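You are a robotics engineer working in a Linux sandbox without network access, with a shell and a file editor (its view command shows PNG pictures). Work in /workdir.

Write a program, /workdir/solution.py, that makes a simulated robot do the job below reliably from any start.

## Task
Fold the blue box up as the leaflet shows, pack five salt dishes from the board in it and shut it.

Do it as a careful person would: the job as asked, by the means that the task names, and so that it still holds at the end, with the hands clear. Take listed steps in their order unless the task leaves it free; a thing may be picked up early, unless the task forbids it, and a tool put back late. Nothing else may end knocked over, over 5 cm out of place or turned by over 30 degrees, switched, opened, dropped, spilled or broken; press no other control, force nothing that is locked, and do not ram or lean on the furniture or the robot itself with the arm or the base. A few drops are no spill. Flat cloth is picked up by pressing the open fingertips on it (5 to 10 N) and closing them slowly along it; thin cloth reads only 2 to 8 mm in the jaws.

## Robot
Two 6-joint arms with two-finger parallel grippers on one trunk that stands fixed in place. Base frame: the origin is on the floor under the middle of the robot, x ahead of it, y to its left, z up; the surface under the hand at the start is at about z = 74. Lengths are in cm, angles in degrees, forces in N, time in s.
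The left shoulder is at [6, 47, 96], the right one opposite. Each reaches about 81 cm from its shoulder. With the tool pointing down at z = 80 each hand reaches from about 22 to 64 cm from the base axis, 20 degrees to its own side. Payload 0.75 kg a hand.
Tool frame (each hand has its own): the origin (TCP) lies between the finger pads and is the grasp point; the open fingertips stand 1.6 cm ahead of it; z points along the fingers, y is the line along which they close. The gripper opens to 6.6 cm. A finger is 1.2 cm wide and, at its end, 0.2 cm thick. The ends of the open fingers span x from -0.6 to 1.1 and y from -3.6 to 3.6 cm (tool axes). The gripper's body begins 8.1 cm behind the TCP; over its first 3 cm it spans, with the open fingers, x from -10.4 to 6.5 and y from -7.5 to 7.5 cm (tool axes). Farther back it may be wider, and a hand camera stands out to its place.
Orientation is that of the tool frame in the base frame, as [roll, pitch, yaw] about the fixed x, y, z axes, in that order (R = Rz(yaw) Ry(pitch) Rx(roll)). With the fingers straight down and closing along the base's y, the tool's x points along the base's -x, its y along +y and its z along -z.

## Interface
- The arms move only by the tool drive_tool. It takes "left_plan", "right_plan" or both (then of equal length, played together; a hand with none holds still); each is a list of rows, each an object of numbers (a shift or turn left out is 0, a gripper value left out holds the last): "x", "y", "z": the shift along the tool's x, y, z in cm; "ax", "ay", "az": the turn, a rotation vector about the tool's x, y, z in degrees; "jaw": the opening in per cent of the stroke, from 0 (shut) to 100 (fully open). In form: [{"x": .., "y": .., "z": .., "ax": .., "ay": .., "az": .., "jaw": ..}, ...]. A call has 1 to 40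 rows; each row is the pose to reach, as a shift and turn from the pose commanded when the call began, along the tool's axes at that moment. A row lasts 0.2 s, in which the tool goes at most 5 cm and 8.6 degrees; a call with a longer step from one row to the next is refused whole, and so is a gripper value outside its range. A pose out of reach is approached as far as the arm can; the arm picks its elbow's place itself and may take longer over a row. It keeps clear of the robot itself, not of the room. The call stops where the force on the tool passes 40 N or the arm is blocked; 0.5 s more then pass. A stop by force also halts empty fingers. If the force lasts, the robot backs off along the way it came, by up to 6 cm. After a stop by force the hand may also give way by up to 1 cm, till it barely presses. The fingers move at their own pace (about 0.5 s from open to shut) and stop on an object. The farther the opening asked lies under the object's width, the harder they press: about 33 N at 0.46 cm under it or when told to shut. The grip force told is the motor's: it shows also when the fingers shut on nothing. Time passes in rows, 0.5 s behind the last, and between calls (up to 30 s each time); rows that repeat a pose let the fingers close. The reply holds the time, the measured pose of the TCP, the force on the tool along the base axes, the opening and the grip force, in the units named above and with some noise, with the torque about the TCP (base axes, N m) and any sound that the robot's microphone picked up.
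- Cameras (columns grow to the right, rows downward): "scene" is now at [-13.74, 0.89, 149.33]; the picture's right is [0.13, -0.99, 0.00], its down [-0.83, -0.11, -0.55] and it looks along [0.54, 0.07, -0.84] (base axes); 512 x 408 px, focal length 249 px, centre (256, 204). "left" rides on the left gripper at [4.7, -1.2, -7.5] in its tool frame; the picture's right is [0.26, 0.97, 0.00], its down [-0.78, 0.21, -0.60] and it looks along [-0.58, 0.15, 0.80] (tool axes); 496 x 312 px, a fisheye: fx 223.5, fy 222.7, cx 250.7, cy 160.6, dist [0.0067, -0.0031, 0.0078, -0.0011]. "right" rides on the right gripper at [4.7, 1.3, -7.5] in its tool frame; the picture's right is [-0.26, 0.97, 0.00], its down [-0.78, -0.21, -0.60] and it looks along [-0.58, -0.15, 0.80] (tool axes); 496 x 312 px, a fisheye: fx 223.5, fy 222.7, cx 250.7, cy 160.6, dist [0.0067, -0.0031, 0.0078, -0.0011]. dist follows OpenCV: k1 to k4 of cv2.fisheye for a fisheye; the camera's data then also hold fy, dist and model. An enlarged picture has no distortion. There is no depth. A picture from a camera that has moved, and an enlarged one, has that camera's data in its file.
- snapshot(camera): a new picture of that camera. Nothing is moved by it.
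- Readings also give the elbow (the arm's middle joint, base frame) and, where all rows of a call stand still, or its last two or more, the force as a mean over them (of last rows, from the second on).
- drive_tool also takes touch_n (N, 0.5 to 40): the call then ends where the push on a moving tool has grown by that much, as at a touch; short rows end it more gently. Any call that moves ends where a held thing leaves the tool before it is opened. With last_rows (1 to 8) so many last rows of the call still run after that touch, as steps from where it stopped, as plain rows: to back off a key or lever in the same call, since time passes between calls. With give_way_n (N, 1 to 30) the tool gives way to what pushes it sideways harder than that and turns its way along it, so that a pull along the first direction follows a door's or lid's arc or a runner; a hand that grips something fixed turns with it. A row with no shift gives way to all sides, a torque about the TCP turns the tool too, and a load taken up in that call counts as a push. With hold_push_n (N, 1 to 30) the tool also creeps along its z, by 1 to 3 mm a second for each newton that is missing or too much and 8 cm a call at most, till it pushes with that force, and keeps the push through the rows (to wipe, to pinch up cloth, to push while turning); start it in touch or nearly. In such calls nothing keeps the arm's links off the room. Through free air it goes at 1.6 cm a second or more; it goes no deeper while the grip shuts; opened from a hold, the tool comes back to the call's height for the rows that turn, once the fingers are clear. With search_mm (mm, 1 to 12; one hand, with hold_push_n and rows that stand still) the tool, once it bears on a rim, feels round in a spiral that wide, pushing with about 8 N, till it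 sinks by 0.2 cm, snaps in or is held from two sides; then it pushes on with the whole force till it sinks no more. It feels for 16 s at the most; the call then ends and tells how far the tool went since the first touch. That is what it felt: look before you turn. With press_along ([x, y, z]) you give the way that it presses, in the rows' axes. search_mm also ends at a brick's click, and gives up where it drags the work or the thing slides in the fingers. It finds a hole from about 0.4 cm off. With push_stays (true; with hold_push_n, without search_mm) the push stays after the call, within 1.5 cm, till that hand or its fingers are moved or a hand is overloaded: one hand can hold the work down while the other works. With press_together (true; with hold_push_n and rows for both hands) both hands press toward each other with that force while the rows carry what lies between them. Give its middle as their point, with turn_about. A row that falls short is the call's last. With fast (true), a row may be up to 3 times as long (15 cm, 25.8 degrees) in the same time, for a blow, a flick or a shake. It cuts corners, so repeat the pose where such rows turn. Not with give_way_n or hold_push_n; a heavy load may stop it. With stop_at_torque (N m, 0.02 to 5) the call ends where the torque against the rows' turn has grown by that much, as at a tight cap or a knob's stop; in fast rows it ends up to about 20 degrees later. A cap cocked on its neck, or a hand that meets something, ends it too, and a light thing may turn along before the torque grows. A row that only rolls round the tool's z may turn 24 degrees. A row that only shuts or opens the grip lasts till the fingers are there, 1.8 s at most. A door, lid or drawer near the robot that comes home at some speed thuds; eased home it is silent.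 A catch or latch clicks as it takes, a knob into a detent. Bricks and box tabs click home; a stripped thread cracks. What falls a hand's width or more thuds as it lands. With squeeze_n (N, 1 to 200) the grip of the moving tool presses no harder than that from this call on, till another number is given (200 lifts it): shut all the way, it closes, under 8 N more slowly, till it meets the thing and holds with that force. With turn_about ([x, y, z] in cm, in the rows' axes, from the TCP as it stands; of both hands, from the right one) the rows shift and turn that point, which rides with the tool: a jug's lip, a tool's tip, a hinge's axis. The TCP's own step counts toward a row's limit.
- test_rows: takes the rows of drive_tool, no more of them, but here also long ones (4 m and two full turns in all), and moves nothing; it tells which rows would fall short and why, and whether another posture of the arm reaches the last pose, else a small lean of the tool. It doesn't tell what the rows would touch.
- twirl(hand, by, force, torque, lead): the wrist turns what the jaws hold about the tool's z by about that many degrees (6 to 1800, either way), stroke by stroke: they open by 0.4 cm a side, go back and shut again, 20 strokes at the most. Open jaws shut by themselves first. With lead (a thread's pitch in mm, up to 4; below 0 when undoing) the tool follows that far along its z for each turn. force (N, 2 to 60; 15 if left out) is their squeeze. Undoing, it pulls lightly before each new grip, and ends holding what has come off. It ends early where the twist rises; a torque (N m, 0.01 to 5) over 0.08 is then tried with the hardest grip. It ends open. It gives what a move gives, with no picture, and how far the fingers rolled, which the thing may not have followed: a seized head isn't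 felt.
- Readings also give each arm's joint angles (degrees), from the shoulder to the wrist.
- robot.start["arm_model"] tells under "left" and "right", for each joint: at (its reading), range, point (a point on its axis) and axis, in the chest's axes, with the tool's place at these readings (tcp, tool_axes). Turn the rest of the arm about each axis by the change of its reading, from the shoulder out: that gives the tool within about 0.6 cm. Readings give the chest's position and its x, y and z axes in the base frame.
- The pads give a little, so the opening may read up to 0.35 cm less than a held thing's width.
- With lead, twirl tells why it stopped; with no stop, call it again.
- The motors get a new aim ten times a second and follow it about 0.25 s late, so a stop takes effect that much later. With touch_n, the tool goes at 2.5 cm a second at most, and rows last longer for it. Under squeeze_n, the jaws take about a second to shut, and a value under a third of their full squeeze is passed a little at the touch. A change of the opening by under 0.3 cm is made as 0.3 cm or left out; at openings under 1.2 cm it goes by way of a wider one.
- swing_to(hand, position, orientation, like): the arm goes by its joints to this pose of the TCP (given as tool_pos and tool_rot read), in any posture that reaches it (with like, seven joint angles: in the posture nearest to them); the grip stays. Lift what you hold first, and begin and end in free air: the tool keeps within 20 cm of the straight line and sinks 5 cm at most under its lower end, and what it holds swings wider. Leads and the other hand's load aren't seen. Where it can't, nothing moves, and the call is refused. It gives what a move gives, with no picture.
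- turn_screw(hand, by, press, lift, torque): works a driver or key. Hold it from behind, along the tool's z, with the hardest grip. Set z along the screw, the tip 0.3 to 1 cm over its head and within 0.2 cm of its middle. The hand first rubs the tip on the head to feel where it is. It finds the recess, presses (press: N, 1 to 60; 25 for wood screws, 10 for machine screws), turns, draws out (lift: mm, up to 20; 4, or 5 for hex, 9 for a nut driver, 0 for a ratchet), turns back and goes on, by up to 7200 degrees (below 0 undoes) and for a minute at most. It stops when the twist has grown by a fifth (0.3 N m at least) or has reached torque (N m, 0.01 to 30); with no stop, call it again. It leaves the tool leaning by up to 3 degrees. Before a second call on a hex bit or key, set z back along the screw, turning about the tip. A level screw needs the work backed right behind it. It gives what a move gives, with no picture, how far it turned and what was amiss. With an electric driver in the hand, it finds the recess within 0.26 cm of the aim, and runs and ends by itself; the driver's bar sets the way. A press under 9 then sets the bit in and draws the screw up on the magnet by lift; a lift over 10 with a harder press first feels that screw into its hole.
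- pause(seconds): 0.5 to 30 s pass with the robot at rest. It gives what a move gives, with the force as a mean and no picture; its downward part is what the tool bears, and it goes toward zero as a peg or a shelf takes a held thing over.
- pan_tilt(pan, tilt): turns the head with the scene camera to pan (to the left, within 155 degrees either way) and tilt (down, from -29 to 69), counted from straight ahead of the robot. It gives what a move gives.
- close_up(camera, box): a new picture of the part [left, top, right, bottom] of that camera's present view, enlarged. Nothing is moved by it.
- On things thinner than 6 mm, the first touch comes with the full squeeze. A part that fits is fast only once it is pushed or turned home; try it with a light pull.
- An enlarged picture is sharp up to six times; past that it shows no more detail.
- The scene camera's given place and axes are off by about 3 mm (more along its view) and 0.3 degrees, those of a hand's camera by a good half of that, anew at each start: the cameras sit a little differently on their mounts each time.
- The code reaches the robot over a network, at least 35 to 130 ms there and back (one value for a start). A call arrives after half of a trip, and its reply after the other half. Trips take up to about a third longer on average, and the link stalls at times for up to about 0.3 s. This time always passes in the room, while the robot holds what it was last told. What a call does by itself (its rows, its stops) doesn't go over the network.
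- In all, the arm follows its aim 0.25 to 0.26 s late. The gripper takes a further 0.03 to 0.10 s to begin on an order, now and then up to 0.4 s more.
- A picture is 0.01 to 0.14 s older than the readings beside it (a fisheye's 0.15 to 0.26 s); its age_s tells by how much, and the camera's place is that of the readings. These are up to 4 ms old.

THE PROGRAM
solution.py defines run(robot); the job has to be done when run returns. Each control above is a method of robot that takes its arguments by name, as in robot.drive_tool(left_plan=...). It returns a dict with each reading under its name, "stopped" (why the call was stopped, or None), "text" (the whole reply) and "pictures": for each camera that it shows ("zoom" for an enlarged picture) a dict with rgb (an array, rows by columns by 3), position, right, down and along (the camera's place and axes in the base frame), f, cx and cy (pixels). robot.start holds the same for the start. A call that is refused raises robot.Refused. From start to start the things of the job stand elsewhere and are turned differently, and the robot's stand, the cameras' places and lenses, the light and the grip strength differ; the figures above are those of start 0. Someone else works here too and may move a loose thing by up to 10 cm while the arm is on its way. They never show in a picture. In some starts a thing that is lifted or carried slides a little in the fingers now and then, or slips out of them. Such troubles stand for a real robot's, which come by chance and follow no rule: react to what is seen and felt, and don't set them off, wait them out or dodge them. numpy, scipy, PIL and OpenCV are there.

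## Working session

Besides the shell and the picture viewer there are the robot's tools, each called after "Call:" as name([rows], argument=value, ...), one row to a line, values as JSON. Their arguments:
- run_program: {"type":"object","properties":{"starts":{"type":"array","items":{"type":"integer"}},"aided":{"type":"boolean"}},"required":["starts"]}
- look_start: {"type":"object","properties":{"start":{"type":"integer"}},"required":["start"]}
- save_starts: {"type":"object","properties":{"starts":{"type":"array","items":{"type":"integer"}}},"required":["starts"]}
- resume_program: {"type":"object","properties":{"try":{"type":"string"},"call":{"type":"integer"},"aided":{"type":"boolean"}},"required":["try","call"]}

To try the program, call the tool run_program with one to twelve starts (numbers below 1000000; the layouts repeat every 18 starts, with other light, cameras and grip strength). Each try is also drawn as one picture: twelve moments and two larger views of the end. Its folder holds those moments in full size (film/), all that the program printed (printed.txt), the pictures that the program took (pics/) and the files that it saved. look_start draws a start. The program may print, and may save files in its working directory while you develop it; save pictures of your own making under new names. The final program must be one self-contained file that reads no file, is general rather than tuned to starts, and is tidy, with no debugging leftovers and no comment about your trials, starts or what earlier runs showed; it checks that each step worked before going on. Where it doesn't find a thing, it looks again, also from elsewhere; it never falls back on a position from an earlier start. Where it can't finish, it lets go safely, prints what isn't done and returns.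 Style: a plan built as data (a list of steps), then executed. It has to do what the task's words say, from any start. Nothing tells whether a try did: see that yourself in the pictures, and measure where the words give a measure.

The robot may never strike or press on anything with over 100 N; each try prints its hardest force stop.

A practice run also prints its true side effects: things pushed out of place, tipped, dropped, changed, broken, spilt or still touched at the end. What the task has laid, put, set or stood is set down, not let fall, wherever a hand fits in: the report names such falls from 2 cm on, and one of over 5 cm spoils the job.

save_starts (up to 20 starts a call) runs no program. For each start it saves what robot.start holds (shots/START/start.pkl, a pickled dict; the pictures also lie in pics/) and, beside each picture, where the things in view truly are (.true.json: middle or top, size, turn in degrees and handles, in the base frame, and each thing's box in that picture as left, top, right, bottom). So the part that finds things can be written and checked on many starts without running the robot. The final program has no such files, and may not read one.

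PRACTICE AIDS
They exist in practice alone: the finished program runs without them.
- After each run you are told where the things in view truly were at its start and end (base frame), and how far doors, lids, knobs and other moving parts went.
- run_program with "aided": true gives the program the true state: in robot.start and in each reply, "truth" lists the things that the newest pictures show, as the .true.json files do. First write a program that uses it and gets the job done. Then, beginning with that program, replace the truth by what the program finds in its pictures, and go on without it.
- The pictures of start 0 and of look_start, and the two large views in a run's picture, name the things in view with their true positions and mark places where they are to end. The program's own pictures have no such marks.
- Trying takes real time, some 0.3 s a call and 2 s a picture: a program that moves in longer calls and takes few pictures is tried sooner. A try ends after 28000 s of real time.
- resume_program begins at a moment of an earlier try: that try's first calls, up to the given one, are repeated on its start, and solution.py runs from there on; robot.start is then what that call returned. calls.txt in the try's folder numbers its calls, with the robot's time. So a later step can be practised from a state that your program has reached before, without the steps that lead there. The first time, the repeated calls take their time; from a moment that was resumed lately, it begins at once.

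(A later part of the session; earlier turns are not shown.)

```bash
cd /workdir; cat src/g_folds.py
```

```text
FLAP = ("front", "top", "inner")


def settled(held):
    """The angle to which a crease springs back after it was held for some seconds."""
    return 0.635 * held - 7


class Folder(Surveyor):
    """The folds of the leaflet."""

    def floor_spots(self, side, xs, nearest):
        """Places on the floor for a holding hand, from `nearest` back toward its own side."""
        s = SIGN[side]
        return [(x, y) for y in np.arange(nearest, 9.1 * s, 1.5 * s) for x in xs]

    def drag(self, poses):
        """Slide the open blank to a new place under two fingertips."""
        self.park("left")

        def slide(heading, lean):
            press = self.pressing(3.0, 0, heading, lean, 0, STROKE, [self.box], ("floor",))
            hold = inverse(self.box.pose) @ press.work[0].pose
            ways = [Way(pose @ hold, STROKE, box=Box(pose, self.box.angles)) for pose in poses]
            return press._replace(work=ways, leave=[self.above(ways[-1])])

        stroke = slide(*self.choose("right", slide, product((0, 30, 60, -30), (0, 12))))
        self.press("right", stroke, 8.0)
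        pulls = 3.0 * unit(np.diff(np.array(poses)[:, :3, 3], axis=0)) - 8.0 * Z_AXIS
        self.go("right", [way._replace(force=pull) for way, pull in zip(stroke.work[1:], pulls)], speed=4, mode=PRESSING)
        self.holding["right"], self.box = None, stroke.work[-1].box
        self.go("right", stroke.leave, mode=PRESSING)

    def peel_side(self, force=5.0):
        """Push a fingertip against the right side's edge and lift the edge by friction."""
        name, out = "right side", -self.box.pose[:3, 1]

        def edge(bank, x, lean, level=0.1):
            R = self.box.hand(0, lean, bank)

            def way(angle, off, up=0.0, push=0.0):
                box = self.box.folded({name: angle})
                panel = box.frames()[name]
                point = apply(panel, (x, -SIDE_TOP - off, level)) + up * Z_AXIS
                return Way(frame(R, point + R[:, 1] * STROKE / 2), STROKE, push * panel[:3, 1], box)

            start = self.box.angles[name]
            lift = [way(start + (45 - start) * t, -0.15 - 0.15 * t, push=force) for t in np.linspace(0, 1, 10)]
            return Stroke([self.above(way(start, 0.5)), way(start, 0.4, 0.7)],
                          [way(start, 0.4, -0.25), way(start, 0.3), way(start, -0.05)] + lift,
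                          [way(45, 0), way(45, 1.3), self.above(way(45, 1.3), 5)],
                          (name, "right front ear", "right back ear"))

        variant = self.choose("right", edge, product((45, 40, 35), (0, 3, -3), (0, -10, 10)))
        self.hold_for("right", edge(*variant), self.floor_spots("left", (0,), -1.0))
        stroke = self.begin("right", edge, variant)
        self.go("right", stroke.enter[-1:], settle=1)
        landed = self.go("right", stroke.work[:1], speed=2, mode=PRESSING)[2] - 0.25
        stroke = edge(*variant, 0.12 + landed)
        self.go("right", stroke.work[1:3], speed=2, mode=PRESSING)
        self.go("right", stroke.work[3:4], speed=2, mode=PRESSING)
        for way in stroke.work[4:]:
            self.go("right", [way], speed=2, mode=LOADED)
        self.wait(4)
        self.check("right")
        self.go("right", stroke.leave, speed=5, mode=PRESSING)

    def fold_side(self, side, peak=171, wait=8):
        """Bend a side wall well past where it is to stand, since it springs back."""
        s, name = SIGN[side], side + " side"

        def overbend(bank, heading, x, gap=2.4):
            R, start = self.box.hand(heading, 0, -s * bank), self.box.angles[name]

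            def way(angle, off=0.0):
                return self.finger_way(self.box.folded({name: angle}), name, (x, s * (HALF_Y + 3.0)), R, s, gap, off)

            first = way(start, 0.4)
            first = first._replace(pose=shifted(first.pose, 1.5 * s * self.box.pose[:3, 1]))
            back = [way(angle) for angle in np.linspace(peak, 0.58 * peak, 6)[1:]] + [way(0.5 * peak, 0.8)]
            return Stroke([self.above(first), first],
                          [way(start, 0.3)] + [way(t) for t in np.r_[start + 5:min(peak, 120):9, 120:peak:2, peak]],
                          back + [self.above(back[-1])], (name, side + " front ear", side + " back ear"))

        variant = self.choose(side, overbend, product((30, 24, 36), (0, -12, 12), (0, -3, 3)))
        self.hold_for(side, overbend(*variant), self.floor_spots(OTHER[side], (0,), 1.0 * s))
        self.perform(side, overbend, variant, wait)

    def fold_ear(self, side, end):
        """Pinch an ear from above and swing it in by the wrist, well past square."""
        s, e, name = SIGN[side], {"front": -1, "back": 1}[end], f"{side} {end} ear"

        def ear(peak, heading):
            start, wall = self.box.angles[name], self.box.angles[side + " side"]
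            spot, turn = (e * (EAR_X + 2.8), s * (HALF_Y + 2.0), CARD / 2), rot((-90 * s, 0, 0)) @ hand(heading)

            def way(angle, gap=0.0):
                share = np.interp(angle - max(start, 0), (0, 30), (0, 1)) * (gap == 0)
                box = self.box.folded({name: angle, side + " side": wall + share * (90.5 - wall)})
                panel = box.frames()[name]
                return Way(frame(panel[:3, :3] @ turn, apply(panel, spot)), gap, -3.0 * share * Z_AXIS, box)

            around, done = way(start, 3.0), way(settled(peak), 2.0)
            return Stroke([self.above(around, 7.5), self.above(around, 4.8), around],
                          [way(start)] * 3 + [way(t) for t in np.r_[start + 6:peak:7, peak]],
                          [way(t) for t in np.linspace(peak, settled(peak), 7)[1:]] + [done, self.above(done, 7.5)],
                          (name, side + " side"))

        variant = self.choose("right", ear, product((152, 125, 100), (0, 180)))
        if side == "right":
            self.hold_for("right", ear(*variant), self.floor_spots("left", (0,), 3.0))
        else:
            self.park("left")
        self.perform("right", ear, variant, 7)

    def pin_for(self, stroke, name, spots):
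        """The left hand's shut fingertips hold a panel on the table, close to its crease."""
        other = arm_cloud(self.arms["right"], all_ways(stroke))
        boxes = [way.box for way in stroke.work[::-3]]

        def pin(spot, turn, lean, bank):
            heading = self.bearing("left", self.box.at(*spot, 0)) + turn
            return self.pressing(*spot, heading, lean, bank, 0.0, boxes, (name, "floor"))

        variant = self.choose("left", pin, product(spots, (0, -25, 25, -50), (12, 24, 36), (0, 12, -12)), other)
        self.press("left", pin(*variant), 16.0)

    def crease_by_lever(self, name):
        """Start a crease of the floor: the left hand pins the panel, the right one lifts the floor by the right side."""
        x, share, pins = {"left side": (2.5, 1.0, [(x, HALF_Y + 1.2) for x in (2, 0, 4)]),
                          "front": (2.8, 0.6, [(-HALF_X - 1.2, y) for y in (1, 4, 6, 9, 11)])}[name]

        def lever(angle, lean):
            wall = self.box.frames()["right side"] @ frame(p=(x, -HALF_Y - 1.2, CARD / 2))
            grip = inverse(self.box.pose) @ wall @ frame(rot((90, 0, 0)) @ hand(0, -np.sign(x) * lean))

            def way(tip, gap=0.0):
                box = self.box.tipped(name, tip)
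                R = (self.box.tipped(name, share * tip).pose @ grip)[:3, :3]
                return Way(frame(R, box.at(*grip[:3, 3])), gap, box=box)

            around = way(0, 2.5)
            over = around._replace(pose=around.pose @ frame(p=(0, 0, -3.8)))
            return Stroke([self.above(over, 9), over, around], [way(t) for t in np.linspace(0, angle, 9)],
                          [around, over, self.above(over, 9)], ("right side", "floor"))

        variant = self.choose("right", lever, product((50, 44), (15, 5, -5, 25) if share < 1 else (0, -12, 12)))
        self.pin_for(lever(*variant), name, pins)
        stroke = self.begin("right", lever, variant, speed=6)
        self.go("right", stroke.work[:1], mode=PRESSING, dwell=2)
        self.go("right", stroke.work[1:], speed=6, mode=LOADED)
        self.wait(6)
        self.check("right")
        self.go("right", stroke.work[:3:-1], speed=10, mode=LOADED)
        self.let_go("left")
        self.go("right", stroke.work[3::-1], speed=8, mode=LOADED)
        self.go("right", stroke.leave, mode=PRESSING)

    def lifting(self, wall, name, spot, reach, gives, R, touched):
        """A finger goes under a flap from the right and pushes a wall up against the ears."""
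        start = self.box.angles[wall]

        def way(t, off=0.0):
            box = self.box.folded({wall: start + t * (90 - start)})
            box = box.folded({flap: box.angles[flap] + t * give for flap, give in gives.items()})
            return self.finger_way(box, name, spot, R, -1, off=off)

        def beside(way):
            return way._replace(pose=shifted(way.pose, -(spot[1] + reach + 1.3) * self.box.pose[:3, 1]))

        first, back = way(0, 0.3), [way(t) for t in (0.85, 0.7, 0.55)] + [way(0.4, 0.3)]
        return Stroke([self.above(beside(first), 9), beside(first)], [first] + [way(t) for t in np.linspace(0.08, 1, 10)],
                      back + [beside(back[-1]), self.above(beside(back[-1]), 11)], touched)

    def raise_front(self):
        def under_flap(x, bank, heading, lean):
            return self.lifting("front", "inner", (x, -11.3), 12.6, {"top": 7, "inner": 5},
                                self.box.hand(heading, lean, bank), FLAP)

        variant = self.choose("right", under_flap, product((-12.4, -11.5), (30, 24, 40), (10, 25, 40), (0, -12, -24)))
        self.hold_for("right", under_flap(*variant), self.floor_spots("left", (4.5, 2.5, 0.5), 3.0), ("back",))
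        self.perform("right", under_flap, variant, 5)

    def straddling(self, pose, spare, box):
        """From a frame with shut fingers inside the front wall, the way with the other finger `spare` before it."""
        local = inverse(box.pose) @ pose
        wall = apply(inverse(local), [(-HALF_X - CARD / 2, local[1, 3], z) for z in (min(WALL, local[2, 3]), WALL + 0.2)])
        gap = (wall[:, 1] + 0.096 * np.minimum(wall[:, 2], 0)).max() + spare
        return Way(pose @ frame(p=(0, gap / 2, 0)), gap, box=box)

    def roll_front(self):
        """One finger rolls the inner wall over the ears until its tabs meet the floor. A slanted pinch then lifts
        them over it, and a loose grip strokes them down into their slots."""
        def rolled(y, lean, x, z, bank, spare=0.0):
            box = self.box.folded(dict(zip(FLAP, (90, 80, 100))))
            return self.straddling(frame(box.hand(90, lean, bank), box.at(x, y, z)), spare, box)

        def roll(y, lean):
            front, top, inner = [self.box.angles[name] for name in FLAP]
            shapes = [(front, top, inner, 0, 2.9), (90, top + 6, inner + 4, -18, 3.2),
                      (91, max(45, top + 12), max(8, inner + 6), -18, 2.7), (90, 85, max(15, inner + 12), -3, 2.8),
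                      (89, 97, max(35, inner + 18), 14, 3.2), (89, 97, 54, 26, 3.55)]

            def way(t, off=0.0):
                *angles, bank, along = [np.interp(t, range(len(shapes)), values) for values in zip(*shapes)]
                box = self.box.folded(dict(zip(FLAP, angles)))
                pose = self.finger_way(box, "inner", (-TOP_END - along, y), box.hand(90, lean, bank), -1, 0.0, off).pose
                if t < 3:
                    gap = np.interp(t, (0.5, 2.25), (0, way(3).gap))
                    return Way(pose @ frame(p=(0, gap / 2, 0)), gap, box=box)
                return self.straddling(pose, np.interp(t, (3, 5), (0.7, 0.3)), box)

            first, opened = way(0, 0.8), rolled(y, lean, -4.6, 1.8, 3, 0.8)
            return Stroke([self.above(first, 11), first], [way(t) for t in np.linspace(0.25, 5, 20)],
                          [rolled(y, lean, -5.4, 1.2, 34), opened, self.above(opened, 10)], FLAP + ("right front ear",))

        variant = self.choose("right", roll, product((-8.0, -6), (5, 15, -5)))
        self.hold_for("right", roll(*variant), self.floor_spots("left", (4.5, 2.5, 0.5), 3.0), ("back",))
        stroke, arm = self.begin("right", roll, variant), self.arms["right"]
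        wide, shut = stroke.work[-1], rolled(*variant, -5.4, 1.3, 26)
        self.heard = ""
        self.go("right", stroke.work[:-3], speed=4, mode=LOADED)
        for _ in range(5):
            self.go("right", stroke.work[-3:-1], speed=3, mode=LOADED, settle=2)
            self.go("right", [wide], speed=3, mode=PRESSING)
            self.check("right")
            gaps = [STROKE] * 2
            while len(gaps) < 16 and gaps[-2] - arm.gap > 0.04:
                gaps.append(arm.gap)
                share = np.clip((wide.gap - arm.gap + 0.4) / (wide.gap - shut.gap), 0, 1)
                self.go("right", [Way(blend(wide.pose, shut.pose, share), 0.0)], speed=3, mode=PRESSING, dwell=6)
                self.check("right")
            if arm.gap < 2.0:
                self.go("right", [Way(about(self.box.at(-HALF_X, 0, WALL), 12 * self.box.pose[:3, 1]) @ shut.pose, 0.0)],
                        speed=2, mode=PRESSING, dwell=6)
                self.check("right")
                loose = [rolled(*variant, -5.35, z, bank, 0.05) for z, bank in ((1.5, 26), (1.5, 14), (1.4, 3), (1.0, 3))]
                self.go("right", loose, speed=2, mode=PRESSING, dwell=6)
                self.check("right")
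            if "click" in self.heard:
                break
        self.go("right", stroke.leave[1:], speed=6, mode=PRESSING)

    def crease_back(self):
        """Start the back wall's crease: take the box by its front wall and tip it over that crease."""
        def tipping(angle, y, lean):
            def way(tip, gap=0.0):
                box = self.box.tipped("back", tip)
                return Way(box.pose @ frame(hand(90, lean, np.interp(tip, (0, 12), (0, 6))), (-HALF_X + 0.3, y, 1.2)),
                           gap, box=box)

            around = way(0, 3.0)
            return Stroke([self.above(around, 8), self.above(around, 5), around],
                          [way(t) for t in np.linspace(0, angle, 11)], [around, self.above(around, 8)],
                          FLAP + ("right front ear", "floor"))

        self.park("left")
        variant = self.choose("right", tipping, product((48, 42, 36), (-4, -8), (5, 15, -5)))
        stroke = self.begin("right", tipping, variant, speed=6)
        self.go("right", stroke.work[:1], mode=PRESSING, dwell=2)
        self.go("right", stroke.work[1:], speed=6, mode=LOADED)
        self.wait(6)
        self.check("right")
        self.go("right", stroke.work[-2::-1], speed=8, mode=LOADED)
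        self.go("right", stroke.leave, mode=PRESSING)

    def clamp_for(self, stroke):
        """The left hand takes the front wall and presses the box on the table."""
        other = arm_cloud(self.arms["right"], all_ways(stroke)[::2] + stroke.work[-1:])
        boxes = [way.box for way in stroke.work[::-4]]

        def clamp(y, lean, turn):
            around = Way(frame(self.box.hand(-90, lean), self.box.at(-HALF_X + 0.3, y, 1.4)), 3.0, box=self.box)
            work = [Way(around.pose, 0.0, box=box) for box in boxes]
            return flipped(Stroke([self.above(around, 8), self.above(around, 5), around], work, [],
                                  FLAP + ("left front ear",)), turn)

        now = self.holding["left"]
        if now and now.touched[0] == "front" and self.room(
                "left", [now.work[0]._replace(box=box) for box in boxes], other, now.touched) >= 0.7 * ROOMY:
            return
        self.press("left", clamp(*self.choose("left", clamp, product((3, 5, 7, 0, 9), (15, 25, 35, 45), (0, 180)), other)), 12.0)

    def raise_back(self):
        def under_wing(x, bank, heading, lean):
            return self.lifting("back", "right wing", (x, -14.2), WING_END, {"lid": 8, "right wing": 6},
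                                self.box.hand(heading, lean, bank), ("right wing", "lid", "back"))

        variant = self.choose("right", under_wing, product((17.5, 15), (40, 50, 30), (-10, 0, -25), (12, 24, 0)))
        self.clamp_for(under_wing(*variant))
        self.perform("right", under_wing, variant, 6)

    def gripping(self, box, name, spot, slant=0.0, gap=0.0, down=0.0):
        """The fingers on both faces of a panel of the lid, pointing toward the back wall."""
        panel = box.frames()[name]
        return Way(frame(panel[:3, :3] @ rot_y(90) @ hand(90, 0, slant), apply(panel, (*spot, CARD / 2))),
                   gap, -down * Z_AXIS, box)

    def crease_lid(self):
        """Take the lid from above and bend it forward, so that afterwards it stands upright by itself."""
        def bend(peak, y, tilt, turn):
            back, lid, depth = self.box.angles["back"], self.box.angles["lid"], 5.3

            def way(back, lid, slant=0.0, spare=0.0):
                gap = max(0.0, depth * (sind(-slant) - 0.096 * cosd(slant)) + CARD) * (slant < 0) + 2 * spare
                way = self.gripping(self.box.folded({"back": back, "lid": lid}), "lid", (TUCK_END - depth, y), slant, gap)
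                return way._replace(pose=way.pose @ frame(p=(0, (spare - gap / 2 + CARD / 2) * (gap > 0), 0)))

            slant = min(-1.0, back + lid + tilt - 90)
            around, upright = way(back, lid, slant, 0.8), max(0.0, lid - tilt)
            rising = [way(back + t * (90 - back), lid, (1 - t) * slant) for t in np.linspace(0, 1, 8)]
            done = way(50, settled(peak), 0, 1.3)
            return flipped(Stroke([self.above(around, 17), around], rising + [way(90, t, -5) ._replace(gap=0.0) for t in np.linspace(lid + 6, peak, 9)],
                                  [way(90 - 40 * t, peak + t * (settled(peak) - peak)) for t in np.linspace(0.15, 1, 7)]
                                  + [done, self.above(done, 20)], ("lid", "tuck")), turn)

        self.park("left")
        variant = self.choose("right", bend, product((66, 58, 50), (-2, -6), (10, 0), (0, 180)))
        self.perform("right", bend, variant, 7, speed=6)

    def fold_wing(self, side):
        """Pinch a wing of the lid from above and swing it in by the wrist."""
        s, name = SIGN[side], side + " wing"

        def swing(tilt, turn, peak=164):
            start, back = self.box.angles[name], self.box.angles["back"]

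            def way(angle, gap=0.0):
                share = np.interp(angle - start, (0, 40), (0, 1))
                box = self.box.folded({name: angle, "back": back + 10 * share * (gap == 0), "tuck": min(0.0, 150 - 1.3 * angle)})
                way = self.gripping(box, name, (18.8, s * 14.8), 0, gap)
                return way._replace(pose=way.pose @ frame(rot_y(s * np.interp(angle, (70, 125), (tilt, 30)))))

            def over(way, up, before=0.0):
                return way._replace(pose=shifted(way.pose, way.box.frames()["lid"][:3, :3] @ (up, 0, before)))

            around, done = way(start, 3.0), way(settled(peak), 2.0)
            return flipped(Stroke([over(around, 2.5, 5 * cosd(min(start, 90)) + 2), over(around, 2.5), around],
                                  [way(start)] * 3 + [way(t) for t in np.r_[start + 6:peak:7, peak]],
                                  [way(t) for t in np.linspace(peak, settled(peak), 7)[1:]] + [done, over(done, 2.5), over(done, 3, 4)],
                                  (name, "tuck", "lid")), turn)

        variant = self.choose("right", swing, product((30, 20, 10, 0), (90 - 90 * s, 90 + 90 * s)), enough=0.6)
        self.lean_on_front(swing(*variant))
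        self.perform("right", swing, variant, 8)

    def carry(self, poses):
        """Take the box by its front wall and slide it to a new place."""
        def slide(y, lean):
            def way(pose, gap=0.0):
                return Way(pose @ frame(hand(90, lean), (-HALF_X + 0.3, y, 1.4)), gap, box=Box(pose, self.box.angles))

            around, done = way(self.box.pose, 3.0), way(poses[-1], 3.0)
            return Stroke([self.above(around, 8), self.above(around, 5), around],
                          [way(self.box.pose)] * 4 + [way(pose) for pose in poses[1:]], [done, self.above(done, 8)],
                          FLAP + ("right front ear",))

        self.park("left")
        self.perform("right", slide, self.choose("right", slide, product((-3, -7, 2), (5, 15, -5))), 0.5)
        self.box = Box(poses[-1], self.box.angles)

    def lean_on_front(self, stroke):
        """The left hand's shut fingers press on the top of the front wall."""
        other = arm_cloud(self.arms["right"], all_ways(stroke)[::2] + stroke.work[-1:])
        boxes = [way.box for way in stroke.work[::-4]]

        def rest(spin, y, lean, turn):
            heading = self.bearing("left", self.box.at(-HALF_X, y, 0)) + turn
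            return flipped(self.pressing(-HALF_X + 0.4 + 0.5 * cosd(heading), y, heading, lean, 0, 0.0, boxes, FLAP,
                                         WALL + 0.15), spin)

        self.press("left", rest(*self.choose("left", rest, product((0, 90, -90), (0, -5, 5, -9, 9), (25, 40), (0, -25, 25)), other)), 12.0)

    def fold_tuck(self):
        """Pinch the lid's front flap and turn it inward, drawing the lid back to give the hand room."""
        def turning(shape, y, lean, turn):
            peak, low = shape
            back, lid, start = [self.box.angles[name] for name in ("back", "lid", "tuck")]

            def way(angle, share, gap=0.0, lead=0.0):
                share = 1 + share * (low / (back + lid) - 1)
                box = self.box.folded({"back": share * back, "lid": share * lid, "tuck": angle})
                way = self.gripping(box, "tuck", (LID_END + 0.9, y), -lead, gap)
                return way._replace(pose=way.pose @ frame(rot_y(-lean)))

            around, done = way(start, 0, 2.6), way(settled(peak), 0.4, 2.2)
            over, off = [way._replace(pose=way.pose @ frame(p=(0, 0, -4))) for way in (around, done)]
            return flipped(Stroke([self.above(over, 21), over, around],
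                                  [way(start, 0)] * 3 + [way(start + t * (peak - start), t ** 2, 0, 5) for t in np.linspace(0, 1, 14)[1:]],
                                  [way(peak + t * (settled(peak) - peak), 1 - 0.6 * t) for t in np.linspace(0, 1, 7)[1:]]
                                  + [done, off], ("tuck", "lid")), turn)

        variant = self.choose("right", turning, product(((115, 45), (115, 35), (115, 25), (105, 25)), (4, -4), (0, 15), (0, 180)))
        self.lean_on_front(turning(*variant))
        self.perform("right", turning, variant, 6, speed=6)

    def lid_way(self, back, lid, lean, turn, off=0.0):
        """One finger on the lid's outer face, the other behind the back wall as soon as it gets there."""
        box = self.box.folded({"back": back, "lid": lid})
        spot = apply(inverse(box.pose) @ box.frames()["lid"], (BEND_X + 5.7, 0, -off))
        bank = min(58.0, np.degrees(np.arccos(np.clip((HALF_X + CARD / 2 - spot[0]) / STROKE, 0, 1))))
        R = hand(90, lean, bank)
        return Way(box.pose @ frame(R, spot - R[:, 1] * STROKE / 2) @ frame(rot_z(turn)), STROKE, box=box)

    def shut_lid(self):
        """The right hand brings the lid down and backs the hinge. The left one keeps the box from sliding
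        and guides the flap in, whose spring then holds the lid."""
        def lowering(lean, turn):
            back, lid = self.box.angles["back"], self.box.angles["lid"]
            first = self.lid_way(back, lid, lean, turn, 1.2)
            behind = first._replace(pose=first.pose @ frame(p=(0, 0, -3)))
            shapes = list(np.linspace((back, lid), (90, 42), 9)) + [(90, 60), (90, 67)]
            work = [self.lid_way(*shape, lean, turn) for shape in shapes]
            return Stroke([self.above(behind, 8), behind, first], work, [], ("lid", "back"))

        variant = self.choose("right", lowering, product((0, 15, -15), (0, 180)))
        other = arm_cloud(self.arms["right"], all_ways(lowering(*variant))[::2])

        def guiding(heading, y, spin, lean):
            def way(x, z):
                return Way(frame(self.box.hand(heading, lean) @ rot_z(spin), self.box.at(x, y, z)), 0.0)

            return Stroke([way(-8.3, 7.5), way(-7.6, 2.5), way(-6.5, 2.5)],
                          [way(-8.3, 2.7), way(-8.3, 6.7), way(-7.3, 6.7), way(-5.9, 6.2), way(-4.45, 5.8)],
                          [way(-7.5, 5.9), way(-7.6, 2.5), way(-6.5, 2.5)], ())

        def lower(lid, backing, down):
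            force = -backing * self.box.pose[:3, 0] - down * Z_AXIS
            miss = self.go("right", [self.lid_way(90, lid, *variant)._replace(force=force)], speed=2, mode=PRESSING)[2]
            self.check("right")
            return miss

        posture = self.choose("left", guiding, product((15, 25, 5, -10), (0, -4, -8), (-90, 90), (45, 52)), other)
        guide = self.begin("left", guiding, posture, speed=5)
        work = self.begin("right", lowering, variant).work
        work = [way._replace(force=-np.interp(way.box.angles["back"], (65, 90), (0, 5)) * self.box.pose[:3, 0]) for way in work]
        self.go("right", work[:6], speed=4, mode=LOADED)
        self.go("right", work[6:9], speed=3, mode=PRESSING)
        lower(60, 3, 2)
        lower(67, 2, 1)
        self.wait(2)
        self.box = work[-1].box
        self.look()
        guide = guiding(*posture)
        self.go("left", guide.work[:3], speed=4, settle=1)
        self.go("left", guide.work[3:], speed=3, settle=2)
        self.check("left")
        lower(72, 0, 2)
        lower(78, 0, 2)
        self.go("left", guide.leave, speed=4)
        if lower(84, 0, 2) < 0.7:
            lower(90, 0, 2)
            lower(90, 0, 5)
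            self.wait(10)
        self.go("right", [self.above(self.lid_way(90, 90, *variant), 14)], speed=5, mode=PRESSING)
        self.go("left", guide.enter[::-1], mode=PRESSING)
```

```bash
cd /workdir; cat src/h_pack.py src/i_plan.py; cat dev/h2.py dev/x1.py dev/all.py dev/fake.py dev/lib.py dev/maps.py dev/sheet.py solution.py
```

```text
# ---------------------------------------------------------------- the dishes

SLOTS = [(2.7, 8.0), (2.7, 0.0), (2.7, -8.0), (-1.4, 4.0), (-1.4, -4.0)]
SPARE_SLOTS = list(product((2.9, 0.8, -1.6), np.arange(-9.0, 9.1, 1.5)))
CARRY_HEIGHT = WALL + 0.95


class Packer(Folder):
    """Moves the dishes from the board into the box."""

    def dish_way(self, dish, heading, lean, gap):
        R = hand(heading, lean)
        return Way(frame(R, dish + 1.7 * Z_AXIS + 0.8 * R[:, 2]), gap, box=self.box)

    def lifted(self, way, dish):
        return way._replace(pose=shifted(way.pose, (self.table + CARRY_HEIGHT - dish[2]) * Z_AXIS))

    def taking(self, dish, heading, lean):
        around, held = self.dish_way(dish, heading, lean, STROKE), self.dish_way(dish, heading, lean, 2 * DISH_RADIUS)
        return Stroke([self.above(around, 8.5), around], [held, self.lifted(held, dish)], [], ("floor",))

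    def setting(self, start, target, heading, lean):
        held, free = self.dish_way(target, heading, lean, 2 * DISH_RADIUS), self.dish_way(target, heading, lean, 5.1)
        over = self.lifted(held, target)
        return Stroke([over._replace(pose=blend(start.pose, over.pose, t)) for t in np.linspace(0, 1, 9)[1:]], [held],
                      [free, self.above(free, 8.5)], ("floor",))

    def transfer_for(self, side, dish, target):
        """Lean and headings with which a hand can take a dish to a place, upright all the way; None if there are none."""
        self.take_stock(without=dish)

        def headings(point, turns):
            way = point - self.arms[side].shoulder
            return [(np.degrees(np.arctan2(way[1], way[0])) + turn,) for turn in turns]

        for lean in (0, 14, 26, 34, 41):
            def take(heading):
                return self.taking(dish, heading, lean)

            def put(heading):
                return self.setting(take(first).work[-1], target, heading, lean)

            try:
                first, = self.choose(side, take, headings(dish, (0, 25, -25, 50, -50)), enough=0.6, least=0.4)
                last, = self.choose(side, put, headings(target, (0, -20, 20, -40, 40, -65, 65)), enough=0.6, least=0.4)
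                return lean, first, last
            except Cramped:
                pass

    def transfer(self, side, dish, target, lean, first, last):
        """Move a dish to a place, given as a function since the box may shift meanwhile."""
        arm = self.arms[side]
        self.park(OTHER[side])
        self.take_stock()
        self.approach(side, self.taking(dish, first, lean).enter[0])
        seen = [each for each in self.dishes_in(self.hand_view(side)) if np.linalg.norm(each - dish) < 1.5]
        if not seen:
            raise Moved("a dish is not where it was seen")
        take = self.taking(seen[0], first, lean)
        put = self.setting(take.work[-1], target(), last, lean)

        def gripped(ways):
            return [way._replace(gap=3.2) for way in ways]

        self.go(side, take.enter, speed=6, settle=1)
        self.go(side, gripped(take.work[:1]), mode=PRESSING, dwell=3)
        for ways in (take.work[1:], put.enter, put.work):
            if not 3.4 < arm.gap < 4.6:
                raise Blocked("a dish is not held")
            self.go(side, gripped(ways), speed=8 if ways is put.enter else 4, settle=1)
            self.check(side)
        self.go(side, put.leave[:1], mode=PRESSING, dwell=2)
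        self.go(side, put.leave[1:], speed=8)
        self.park(side)

    def pack_dish(self):
        """Take one dish into the box; where neither hand reaches both, the left one first brings it nearer."""
        def apart_from(dishes, place):
            return all(np.linalg.norm(dish[:2] - place[:2]) > 5.3 for dish in dishes)

        def far_from_right(point):
            return np.linalg.norm(point - self.arms["right"].shoulder)

        self.park_both()
        self.count_dishes()
        dishes = sorted(self.loose, key=far_from_right)
        slots = [vec(*slot, CARD) for slot in SLOTS + SPARE_SLOTS if apart_from(self.packed, vec(*slot))]
        for slot in slots[:3]:
            for side, dish in product(SIDES, dishes):
                how = self.transfer_for(side, dish, self.box.at(*slot))
                if how:
                    return self.transfer(side, dish, lambda: self.box.at(*slot), *how)
            spots = apply(self.board, [(x, y, 0) for x in (-5, 0, 5) for y in np.linspace(-9.5, 9.5, 7)])
            for spot in sorted(spots, key=far_from_right)[:4]:
                if apart_from(dishes, spot) and self.transfer_for("right", spot, self.box.at(*slot)):
                    for dish in dishes:
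                        how = self.transfer_for("left", dish, spot)
                        if how:
                            return self.transfer("left", dish, lambda: spot, *how)
        raise Cramped("no hand reaches both a dish and a free place in the box")
# ---------------------------------------------------------------- the plan

OPEN_PLACE = Place(vec(35.0, -17.0, 2), vec(2, 2, 9), 1.6)
FRONT_PLACE = Place(vec(35.8, -15.0, 8), vec(1, 3, 6), 1.0)
LID_PLACE = Place(vec(35.5, -13.5, -88), vec(1.5, 2, 6), 1.5)

# What a step is called, where the box must be for it, what does it, the angles it should leave and those it must.
Step = namedtuple("Step", "name place action expect need tries", defaults=({}, {}, 4))


def side_step(side):
    return Step(f"stand the {side} side wall up", OPEN_PLACE, ("fold_side", side),
                {side + " side": 96, side + " front ear": -44, side + " back ear": -44}, {side + " side": (84, 115)})


def ear_step(side, end):
    name = f"{side} {end} ear"
    return Step(f"turn the {name} in", OPEN_PLACE, ("fold_ear", side, end), {name: 84, side + " side": 91}, {name: (79, 115)})


def wing_step(side):
    name = side + " wing"
    return Step(f"fold the lid's {name}", LID_PLACE, ("fold_wing", side), {name: 89}, {name: (83, 115)})


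PLAN = [
    Step("lift the right side wall's edge", OPEN_PLACE, ("peel_side",), {"right side": 20}, {"right side": (11, 115)}),
    Step("raise the right side wall", OPEN_PLACE, ("fold_side", "right", 105, 3), {"right side": 58}, {"right side": (42, 115)}),
    Step("start the left side wall's crease", OPEN_PLACE, ("crease_by_lever", "left side"), {"left side": 20}, {"left side": (11, 115)}),
    side_step("left"),
    side_step("right"),
    ear_step("right", "back"),
    ear_step("right", "front"),
    ear_step("left", "back"),
    ear_step("left", "front"),
    Step("start the front wall's crease", FRONT_PLACE, ("crease_by_lever", "front"), {"front": 21}, {"front": (11, 100)}),
    Step("raise the front wall", FRONT_PLACE, ("raise_front",), {"front": 48}, {"front": (38, 100)}),
    Step("roll the inner wall into its slots", FRONT_PLACE, ("roll_front",), dict(front=90, top=82, inner=98),
         dict(front=(84, 96), top=(68, 110), inner=(78, 112))),
    Step("start the back wall's crease", FRONT_PLACE, ("crease_back",), {"back": 17}, {"back": (9, 100)}),
    Step("raise the back wall", FRONT_PLACE, ("raise_back",), {"back": 41}, {"back": (32, 100)}),
    Step("crease the lid", FRONT_PLACE, ("crease_lid",), dict(back=40, lid=40), {"lid": (28, 70)}),
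    wing_step("right"),
    wing_step("left"),
    Step("fold the lid's flap", LID_PLACE, ("fold_tuck",), dict(back=31, lid=32, tuck=67), {"tuck": (48, 85)}),
    *[Step(f"pack dish {count}", LID_PLACE, ("pack_dish",), need={"dishes": (count, DISH_COUNT)}, tries=6)
      for count in range(1, DISH_COUNT + 1)],
    Step("shut the lid", LID_PLACE, ("shut_lid",), dict(back=88, lid=93, tuck=86), dict(back=(82, 96), lid=(85, 102))),
]


class Job(Packer):
    """Carries the plan out."""

    place = None

    def meets(self, need):
        state = {**self.box.angles, "dishes": len(self.packed)}
        return all(low <= state[name] <= high for name, (low, high) in need.items())

    def bring_to(self, place, leeway):
        """Move the box to the best free place, unless it lies within some centimetres of it."""
        for _ in range(3):
            poses = self.way_to(place)
            distance, angle = apart(self.box.pose, poses[-1])
            if distance < leeway and angle < 3.5 * leeway:
                return
            (self.carry if self.box.angles["inner"] > 70 else self.drag)(poses)
            self.look()
            leeway = 1.5

    def carry_out(self, step):
        leeway, reason = 1.5 if step.place is not self.place else 3.0, "it does not stay as it should"
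        self.place = step.place
        for _ in range(step.tries + 1):
            if self.meets(step.need):
                return
            try:
                self.bring_to(step.place, leeway)
                getattr(self, step.action[0])(*step.action[1:])
            except (Moved, Cramped) as trouble:
                leeway, reason = 0.7, trouble
                self.note("trouble", trouble)
                continue
            except Blocked as trouble:
                reason = trouble
                self.note("trouble", trouble)
                for side in reversed(SIDES):
                    self.retreat(side)
            self.look(step.expect)
            if "dishes" in step.need:
                self.count_dishes()
        if not self.meets(step.need):
            raise Trouble(reason)
exec(open('/workdir/dev/lib.py').read())
import builtins,os
_log=open('log.txt','w')
def print(*a,**k): builtins.print(*a,file=_log,flush=True)
class Counted:
    def __init__(s,robot,n=0): s.r=robot;s.n=n;s.start=robot.start;s.Refused=robot.Refused
    def __getattr__(s,k):
        f=getattr(s.r,k)
        def call(**kw):
            s.n+=1; r=s.last=f(**kw)
            extra=[l for l in r['text'].split('\n') if k in('drive_tool','pause') and not l.startswith(("time_s","left_","right_","chest","head","left joints","right joints","stops so far","stopped in"))]
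            if extra or r['stopped']: print('NOTE',s.n,(r['stopped'] or '')[:90],extra)
            return r
        return call
TN={'front wall':'front','wall top':'top','inner wall':'inner','back wall':'back','left lid wing':'left wing','right lid wing':'right wing','lid flap':'tuck'}
def short(n): return ''.join(w[0] for w in n.split()) if ' ' in n else n
def things(r):
    T=r['truth']; return T['things'] if isinstance(T,dict) else T
_k=[0]
class Dev(Job):
    cams=('scene',); mag=3.5; focus=(2,0,2)
    def note(s,*w): print('  ',*[('%.1f %s'%(x[0],[v if isinstance(v,str) else np.round(v,1).tolist() if not (isinstance(v,tuple) and isinstance(v[0],str)) else v for v in x[1]]) if isinstance(x,tuple) else x) for x in w])
    def save(s,name=None):
        d={k:v for k,v in s.__dict__.items() if k not in ('robot','every','every_out','watch','focus','mag','extra') and not callable(v)}; pickle.dump((d,s.robot.n),open((name or 'c%d'%s.robot.n)+'.pkl','wb'))
    def zoom_at(s,P,mag):
        v=s.scene; u=v.project(np.array(P,float)); w,h=256/mag,204/mag; u=np.clip(u,(w,h),(512-w,408-h))
        r=s.robot.close_up(camera='scene',box=[int(u[0]-w),int(u[1]-h),int(u[0]+w),int(u[1]+h)]); p=r['pictures']['zoom']
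        return View(p,camera_frame(p)@nudge(s.scene_error)),r
    def peek(s,tag='',update=False,side=None,cams=(),pic=True):
        v,r=s.zoom_at(s.box.at(*s.focus),s.mag); T={t['name']:t for t in things(r)}
        for c in cams:
            r=s.robot.snapshot(camera=c); T.update({t['name']:t for t in things(r)})
        if pic:
            _k[0]+=1; im=v.rgb[:,:,::-1].copy(); cv2.putText(im,'[%d] %s'%(s.robot.n,tag),(5,20),0,0.6,(0,0,255),2); cv2.imwrite('p%02d.png'%_k[0],im)
        A={TN.get(n[9:],n[9:]):t['now'] for n,t in T.items() if 'now' in t}; b=T.get('blue box')
        txt='[%d] %s %s | %s'%(s.robot.n,tag,'%s %d tilt %d'%(b['centre'][:2],b['yaw']+90,b['tilt']) if b else '',' '.join('%s=%.0f'%(short(n),A[n]) for n in CREASES if n in A and abs(A[n])>1.5 and abs(A[n]-s.shown.get(n,0))>1.5))
        s.shown.update(A)
        if side: a=s.arms[side]; txt+=' tip %s F %s gap %.2f'%(apply(inverse(s.box.pose),a.tip()[:3,3]),a.force.round(),a.gap)
        print(txt)
        if update:
            s.box=s.box.folded(A); P=[];Q=[]
            for n,t in T.items():
                loc={'':(0,0),'left side':(0,HALF_Y),'right side':(0,-HALF_Y),'front':(-HALF_X,0),'back':(HALF_X,0)}.get(TN.get(n[9:],n[9:])) if n.startswith('blue box') else None
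                if loc is not None: P.append(loc); Q.append((t.get('pivot') or t['centre'])[:2])
            if len(P)>=3:
                P=np.array(P,float);Q=np.array(Q);a=P-P.mean(0);b=Q-Q.mean(0)
                R=rot_z(np.degrees(np.arctan2((a[:,0]*b[:,1]-a[:,1]*b[:,0]).sum(),(a*b).sum()))); p=Q.mean(0)-R[:2,:2]@P.mean(0)
                if not hasattr(s,'fudge'): s.fudge=s.box.pose[:2,3]-p
                s.box.pose=frame(R,(*(p+s.fudge),s.table))
        s.save()
    def look(s,tag='look',pic=False,cams=()): s.peek(tag,True,pic=pic,cams=cams)
    def see(s,tag,cams=()): s.look(tag,True,cams)
    every=0; watch=FLAP
    def check(s,side): s.peek('held',side=side)
    pics=True
    def work(g,side,stroke,speed=4.0):
        if not g.every: return super().work(side,stroke,speed)
        g.travel(side,stroke.enter[0]); g.go(side,stroke.enter[1:],settle=1)
        for k in range(0,len(stroke.work),g.every):
            w=stroke.work[k:k+g.every]; g.go(side,w,speed=speed,mode=LOADED); g.peek('%s'%np.round([w[-1].box.angles[n] for n in g.watch]),side=side,cams=g.extra)
    every_out=0; extra=()
def true_things(start,easel):
    t=truth_of(start); P=[]
    for d in t['dishes']: P+=[(d[0]+2.05*cosd(a),d[1]+2.05*sind(a),z) for a in range(0,360,24) for z in (76.4,77.6)]
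    if 'board' in t: P+=list(apply(frame(rot_z(t['board']['yaw']),t['board']['centre']),block(-8,8,-12.5,12.5,0.59,0.6,1.0)))
    a,b=np.array(easel,float); n=unit(vec((b-a)[1],-(b-a)[0])); n*=np.sign(n[0])
    P+=[(*(p+n*0.25*h),74+h) for p in np.linspace(a,b,24) for h in np.arange(0,40,1.5)]
    return np.array(P)
def load(robot,path,cls=None):
    g=(cls or Dev).__new__(cls or Dev)
    o,n=pickle.load(open('/workdir/runs/'+path+'.pkl','rb'))
    g.__dict__.update(o); g.robot=Counted(robot,n); g.shown={}
    return g
def hand_pic(g,side,P,mag=3,tag=''):
    """close-up from a hand camera toward a box point"""
    a=g.arms[side]; p=g.robot.start['pictures'][side] if side in g.robot.start['pictures'] else pickle.load(open('/workdir/shots/8/start.pkl','rb'))['pictures'][side]
    u=View(p,a.eye(a.joints)).project(g.box.at(*P)); w,h=248/mag,156/mag; u=np.clip(u,(w,h),(496-w,312-h))
    r=g.robot.close_up(camera=side,box=[int(u[0]-w),int(u[1]-h),int(u[0]+w),int(u[1]+h)])
    _k[0]+=1; im=r['pictures']['zoom']['rgb'][:,:,::-1].copy(); im=np.clip(im*1.6,0,255).astype(np.uint8); cv2.putText(im,'[%d] %s'%(g.robot.n,tag),(5,20),0,0.6,(0,0,255),2); cv2.imwrite('p%02d.png'%_k[0],im)
def fresh(robot,cls=None):
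    c=Counted(robot); g=(cls or Dev)(c); g.shown={}; return g
def job(g):
    t=time.process_time()
    g.find_blank_and_calibrate()
    for a in g.arms.values(): print(a.side,a.offset,a.mount)
    print('cpu',time.process_time()-t)
    v1=g.zoom(np.array([(25,-10,74),(65,32,74),(25,32,74),(65,-10,74)]),0)
    v2=g.zoom(np.array([(50,20,74),(72,-50,74),(72,20,84),(50,-50,74)]),0)
    r=g.robot.snapshot(camera='scene')
    pickle.dump((g.scene,v1,v2,things(r)),open('survey.pkl','wb'))
    g.look(); g.save('cal')
exec(open('/workdir/dev/fake.py').read())
def one(s):
    g=layout(s); out=['== %d %s'%(s,where(g))]; last=where(g); t0=time.time()
    for k,step in enumerate(PLAN):
        g.notes=[]
        try: g.carry_out(step); err=''
        except Trouble as e:
            err='FAIL %s: %s'%(step.name,e); g.box=g.box.folded(step.expect)
        w=where(g); low=['%s %s %.1f %s'%(n[0][0],n[1],n[2][0],[np.round(v,1).tolist() for v in n[2][1]]) for n in g.notes if len(n)==3 and isinstance(n[2],tuple) and n[2][0]<0.45]
        mv=''.join('%s%d '%(n[1][0],n[2]) for n in g.notes if n[0]=='MOVE')
        txt=' '.join(filter(None,[w if w!=last else '','; '.join(dict.fromkeys(low)),mv,err])); last=w
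        if txt: out.append('[%d] %s'%(k,txt))
    return ' '.join(out)+' | calls %d looks %d cpu %.0f'%(g.calls,g.looks,time.time()-t0)
if __name__=='__main__':
    import multiprocessing as mp
    with mp.Pool(2) as p:
        for r in p.imap(one,[int(a) for a in sys.argv[1:]] or range(18)): print(r,flush=True)
"""runs steps against a perfect robot with no physics, to try the planning"""
import sys,os; sys.path.insert(0,'/workdir/dev'); os.chdir('/tmp')
import h2
from h2 import *
h2._log=sys.stdout
from builtins import print
class Fake(Dev):
    calls=rows=looks=0; quiet=True
    def drive(s,side,track,mode):
        a=s.arms[side]; path,gaps,forces=zip(*track); aims=a.aims(path,forces); rows,_=plan_rows(a,aims,gaps); assert len(rows)<=40,len(rows)
        a.command,a.opening,a.push,a.joints,a.gap=a.tool(aims[-1]),gaps[-1],forces[-1],path[-1],(4.0 if gaps[-1]==3.2 else gaps[-1]); s.calls+=1; s.rows+=len(rows); s.heard+='click'; return len(track)
    def wait(s,t): pass
    def peek(s,*a,**k): pass
    def save(s,*a): pass
    def look(s,expect=None):
        s.looks+=1
        if expect:
            s.box=s.box.folded(expect); n=[n for n in s.notes if n[1]=='ear']
            if n: s.box=s.box.folded({list(expect)[0]:settled(n[-1][2][1][0])-5})
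    def note(s,*w):
        s.notes.append(w)
        if not s.quiet: Dev.note(s,*w)
    def count_dishes(s): s.take_stock()
    def hand_view(s,side): pass
    def dishes_in(s,v): return s.loose
    def transfer(s,side,dish,target,*how):
        super().transfer(side,dish,target,*how); s.loose=[d for d in s.loose if d is not dish]; t=target(); s.notes.append(('MOVE',side,how[0]))
        if t[2]>75: s.loose.append(t)
        else: s.packed.append(apply(inverse(s.box.pose),t))
class NoRobot: start=None; Refused=None
def fake(path):
    g=load(NoRobot,path,Fake); g.notes=[]; g.quiet=False; return g
LAY=pickle.load(open('/workdir/dev/layouts.pkl','rb'))
def layout(s):
    class R: start=start_of(s)
    g=Fake(R); g.notes=[]; t=truth_of(s); b=t['blue box']
    g.box=Box(frame(rot_z(b['yaw']+90),(*b['centre'][:2],74.0))); g.board,g.leaflet=LAY[s]; g.board=shifted(g.board,(0.5,0,0))
    g.loose=[vec(*d[:2],75.2) for d in t['dishes']]; g.take_stock(); g.park_both(); return g
def where(g): return '(%.1f %.1f %.0f)'%(*g.box.pose[:2,3],rotvec(g.box.pose[:3,:3])[2])
exec(open('/workdir/dev/why.py').read())
import glob as _g
for _f in sorted(_g.glob('/workdir/src/[a-y]_*.py')): exec(compile(open(_f).read(),_f,'exec'))
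import pickle, json, sys, time
np.set_printoptions(suppress=True,precision=2,linewidth=200)
def sheet(ims,cols,scale=1.0):
    h=max(i.shape[0] for i in ims); w=max(i.shape[1] for i in ims)
    rows=(len(ims)+cols-1)//cols
    o=np.zeros((rows*h,cols*w,3),np.uint8)
    for k,i in enumerate(ims):
        o[k//cols*h:k//cols*h+i.shape[0],k%cols*w:k%cols*w+i.shape[1]]=i
    if scale!=1: o=cv2.resize(o,None,fx=scale,fy=scale,interpolation=cv2.INTER_AREA if scale<1 else cv2.INTER_CUBIC)
    return o
def truth_of(s):
    th={'dishes':[]}
    for c in ['scene','left','right']:
        for t in json.load(open(f'/workdir/shots/{s}/pics/000_{c}.true.json'))['things']:
            if t['name']=='salt dish':
                if t['centre'] not in th['dishes']: th['dishes'].append(t['centre'])
            else: th[t['name']]=t
    return th
def start_of(s): return pickle.load(open(f'/workdir/shots/{s}/start.pkl','rb'))
exec(open('/workdir/dev/fake.py').read())
def state(k):
    A={}
    for st in PLAN[:k]: A.update(st.expect)
    return A
def one(a):
    k,x,y,yaw=a
    g=G; g.holding=dict.fromkeys(SIDES); g.arms=pickle.loads(ARMS); g.things=np.array([[200.,0,0]]); g.notes=[]
    g.box=Box(frame(rot_z(yaw),(x,y,74))).folded(state(k))
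    try: getattr(g,PLAN[k].action[0])(*PLAN[k].action[1:])
    except Trouble as e: return ' L' if 'left' in str(e) else ' R'
    N=[n for n in g.notes if len(n)==3]; r=min(n[2][0] for n in N); v=N[0][2][1]
    w=min(N,key=lambda n:n[2][0])[0]
    if N[0][1]=='ear' and v[0]<150: return ' e'
    return ' .' if r>0.75 else w[0]+str(int(max(r,0)*10))
G=layout(8); ARMS=pickle.dumps(G.arms)
if __name__=='__main__':
    import multiprocessing as mp
    ks,xs,ys,yaws=[eval(a) for a in sys.argv[1:5]]
    with mp.Pool(2) as p:
        for k in ks:
            R=np.array(p.map(one,[(k,x,y,yaw) for x in xs for yaw in yaws for y in ys])).reshape(len(xs),len(yaws),len(ys))
            print(k,PLAN[k].name)
            for x,r in zip(xs,R): print('  x%4.1f'%x,' | '.join(' '.join(c) for c in r),flush=True)
exec(open('/workdir/dev/lib.py').read())
import glob
run=sorted(glob.glob('/workdir/runs/*'))[-1] if len(sys.argv)<2 or sys.argv[1]=='-' else '/workdir/runs/'+sys.argv[1]
f=sorted(glob.glob(run+'/p[0-9]*.png'))
if len(sys.argv)>2: f=[f[int(i)-1] for i in sys.argv[2].split(',')]
if not f: cv2.imwrite('/workdir/v/a.png',np.zeros((8,8,3),np.uint8))
if f: cv2.imwrite('/workdir/v/a.png',sheet([cv2.imread(x) for x in f],4 if len(f)>6 else 3,0.75 if len(f)>6 else 0.9))
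print(run); print(open(run+'/log.txt').read()[-6000:])
import sys; sys.path.insert(0,'/workdir/dev')
from h2 import *
exec(open('/workdir/dev/x1.py').read())
def run(robot):
    g=fresh(robot)
    job(g)
```

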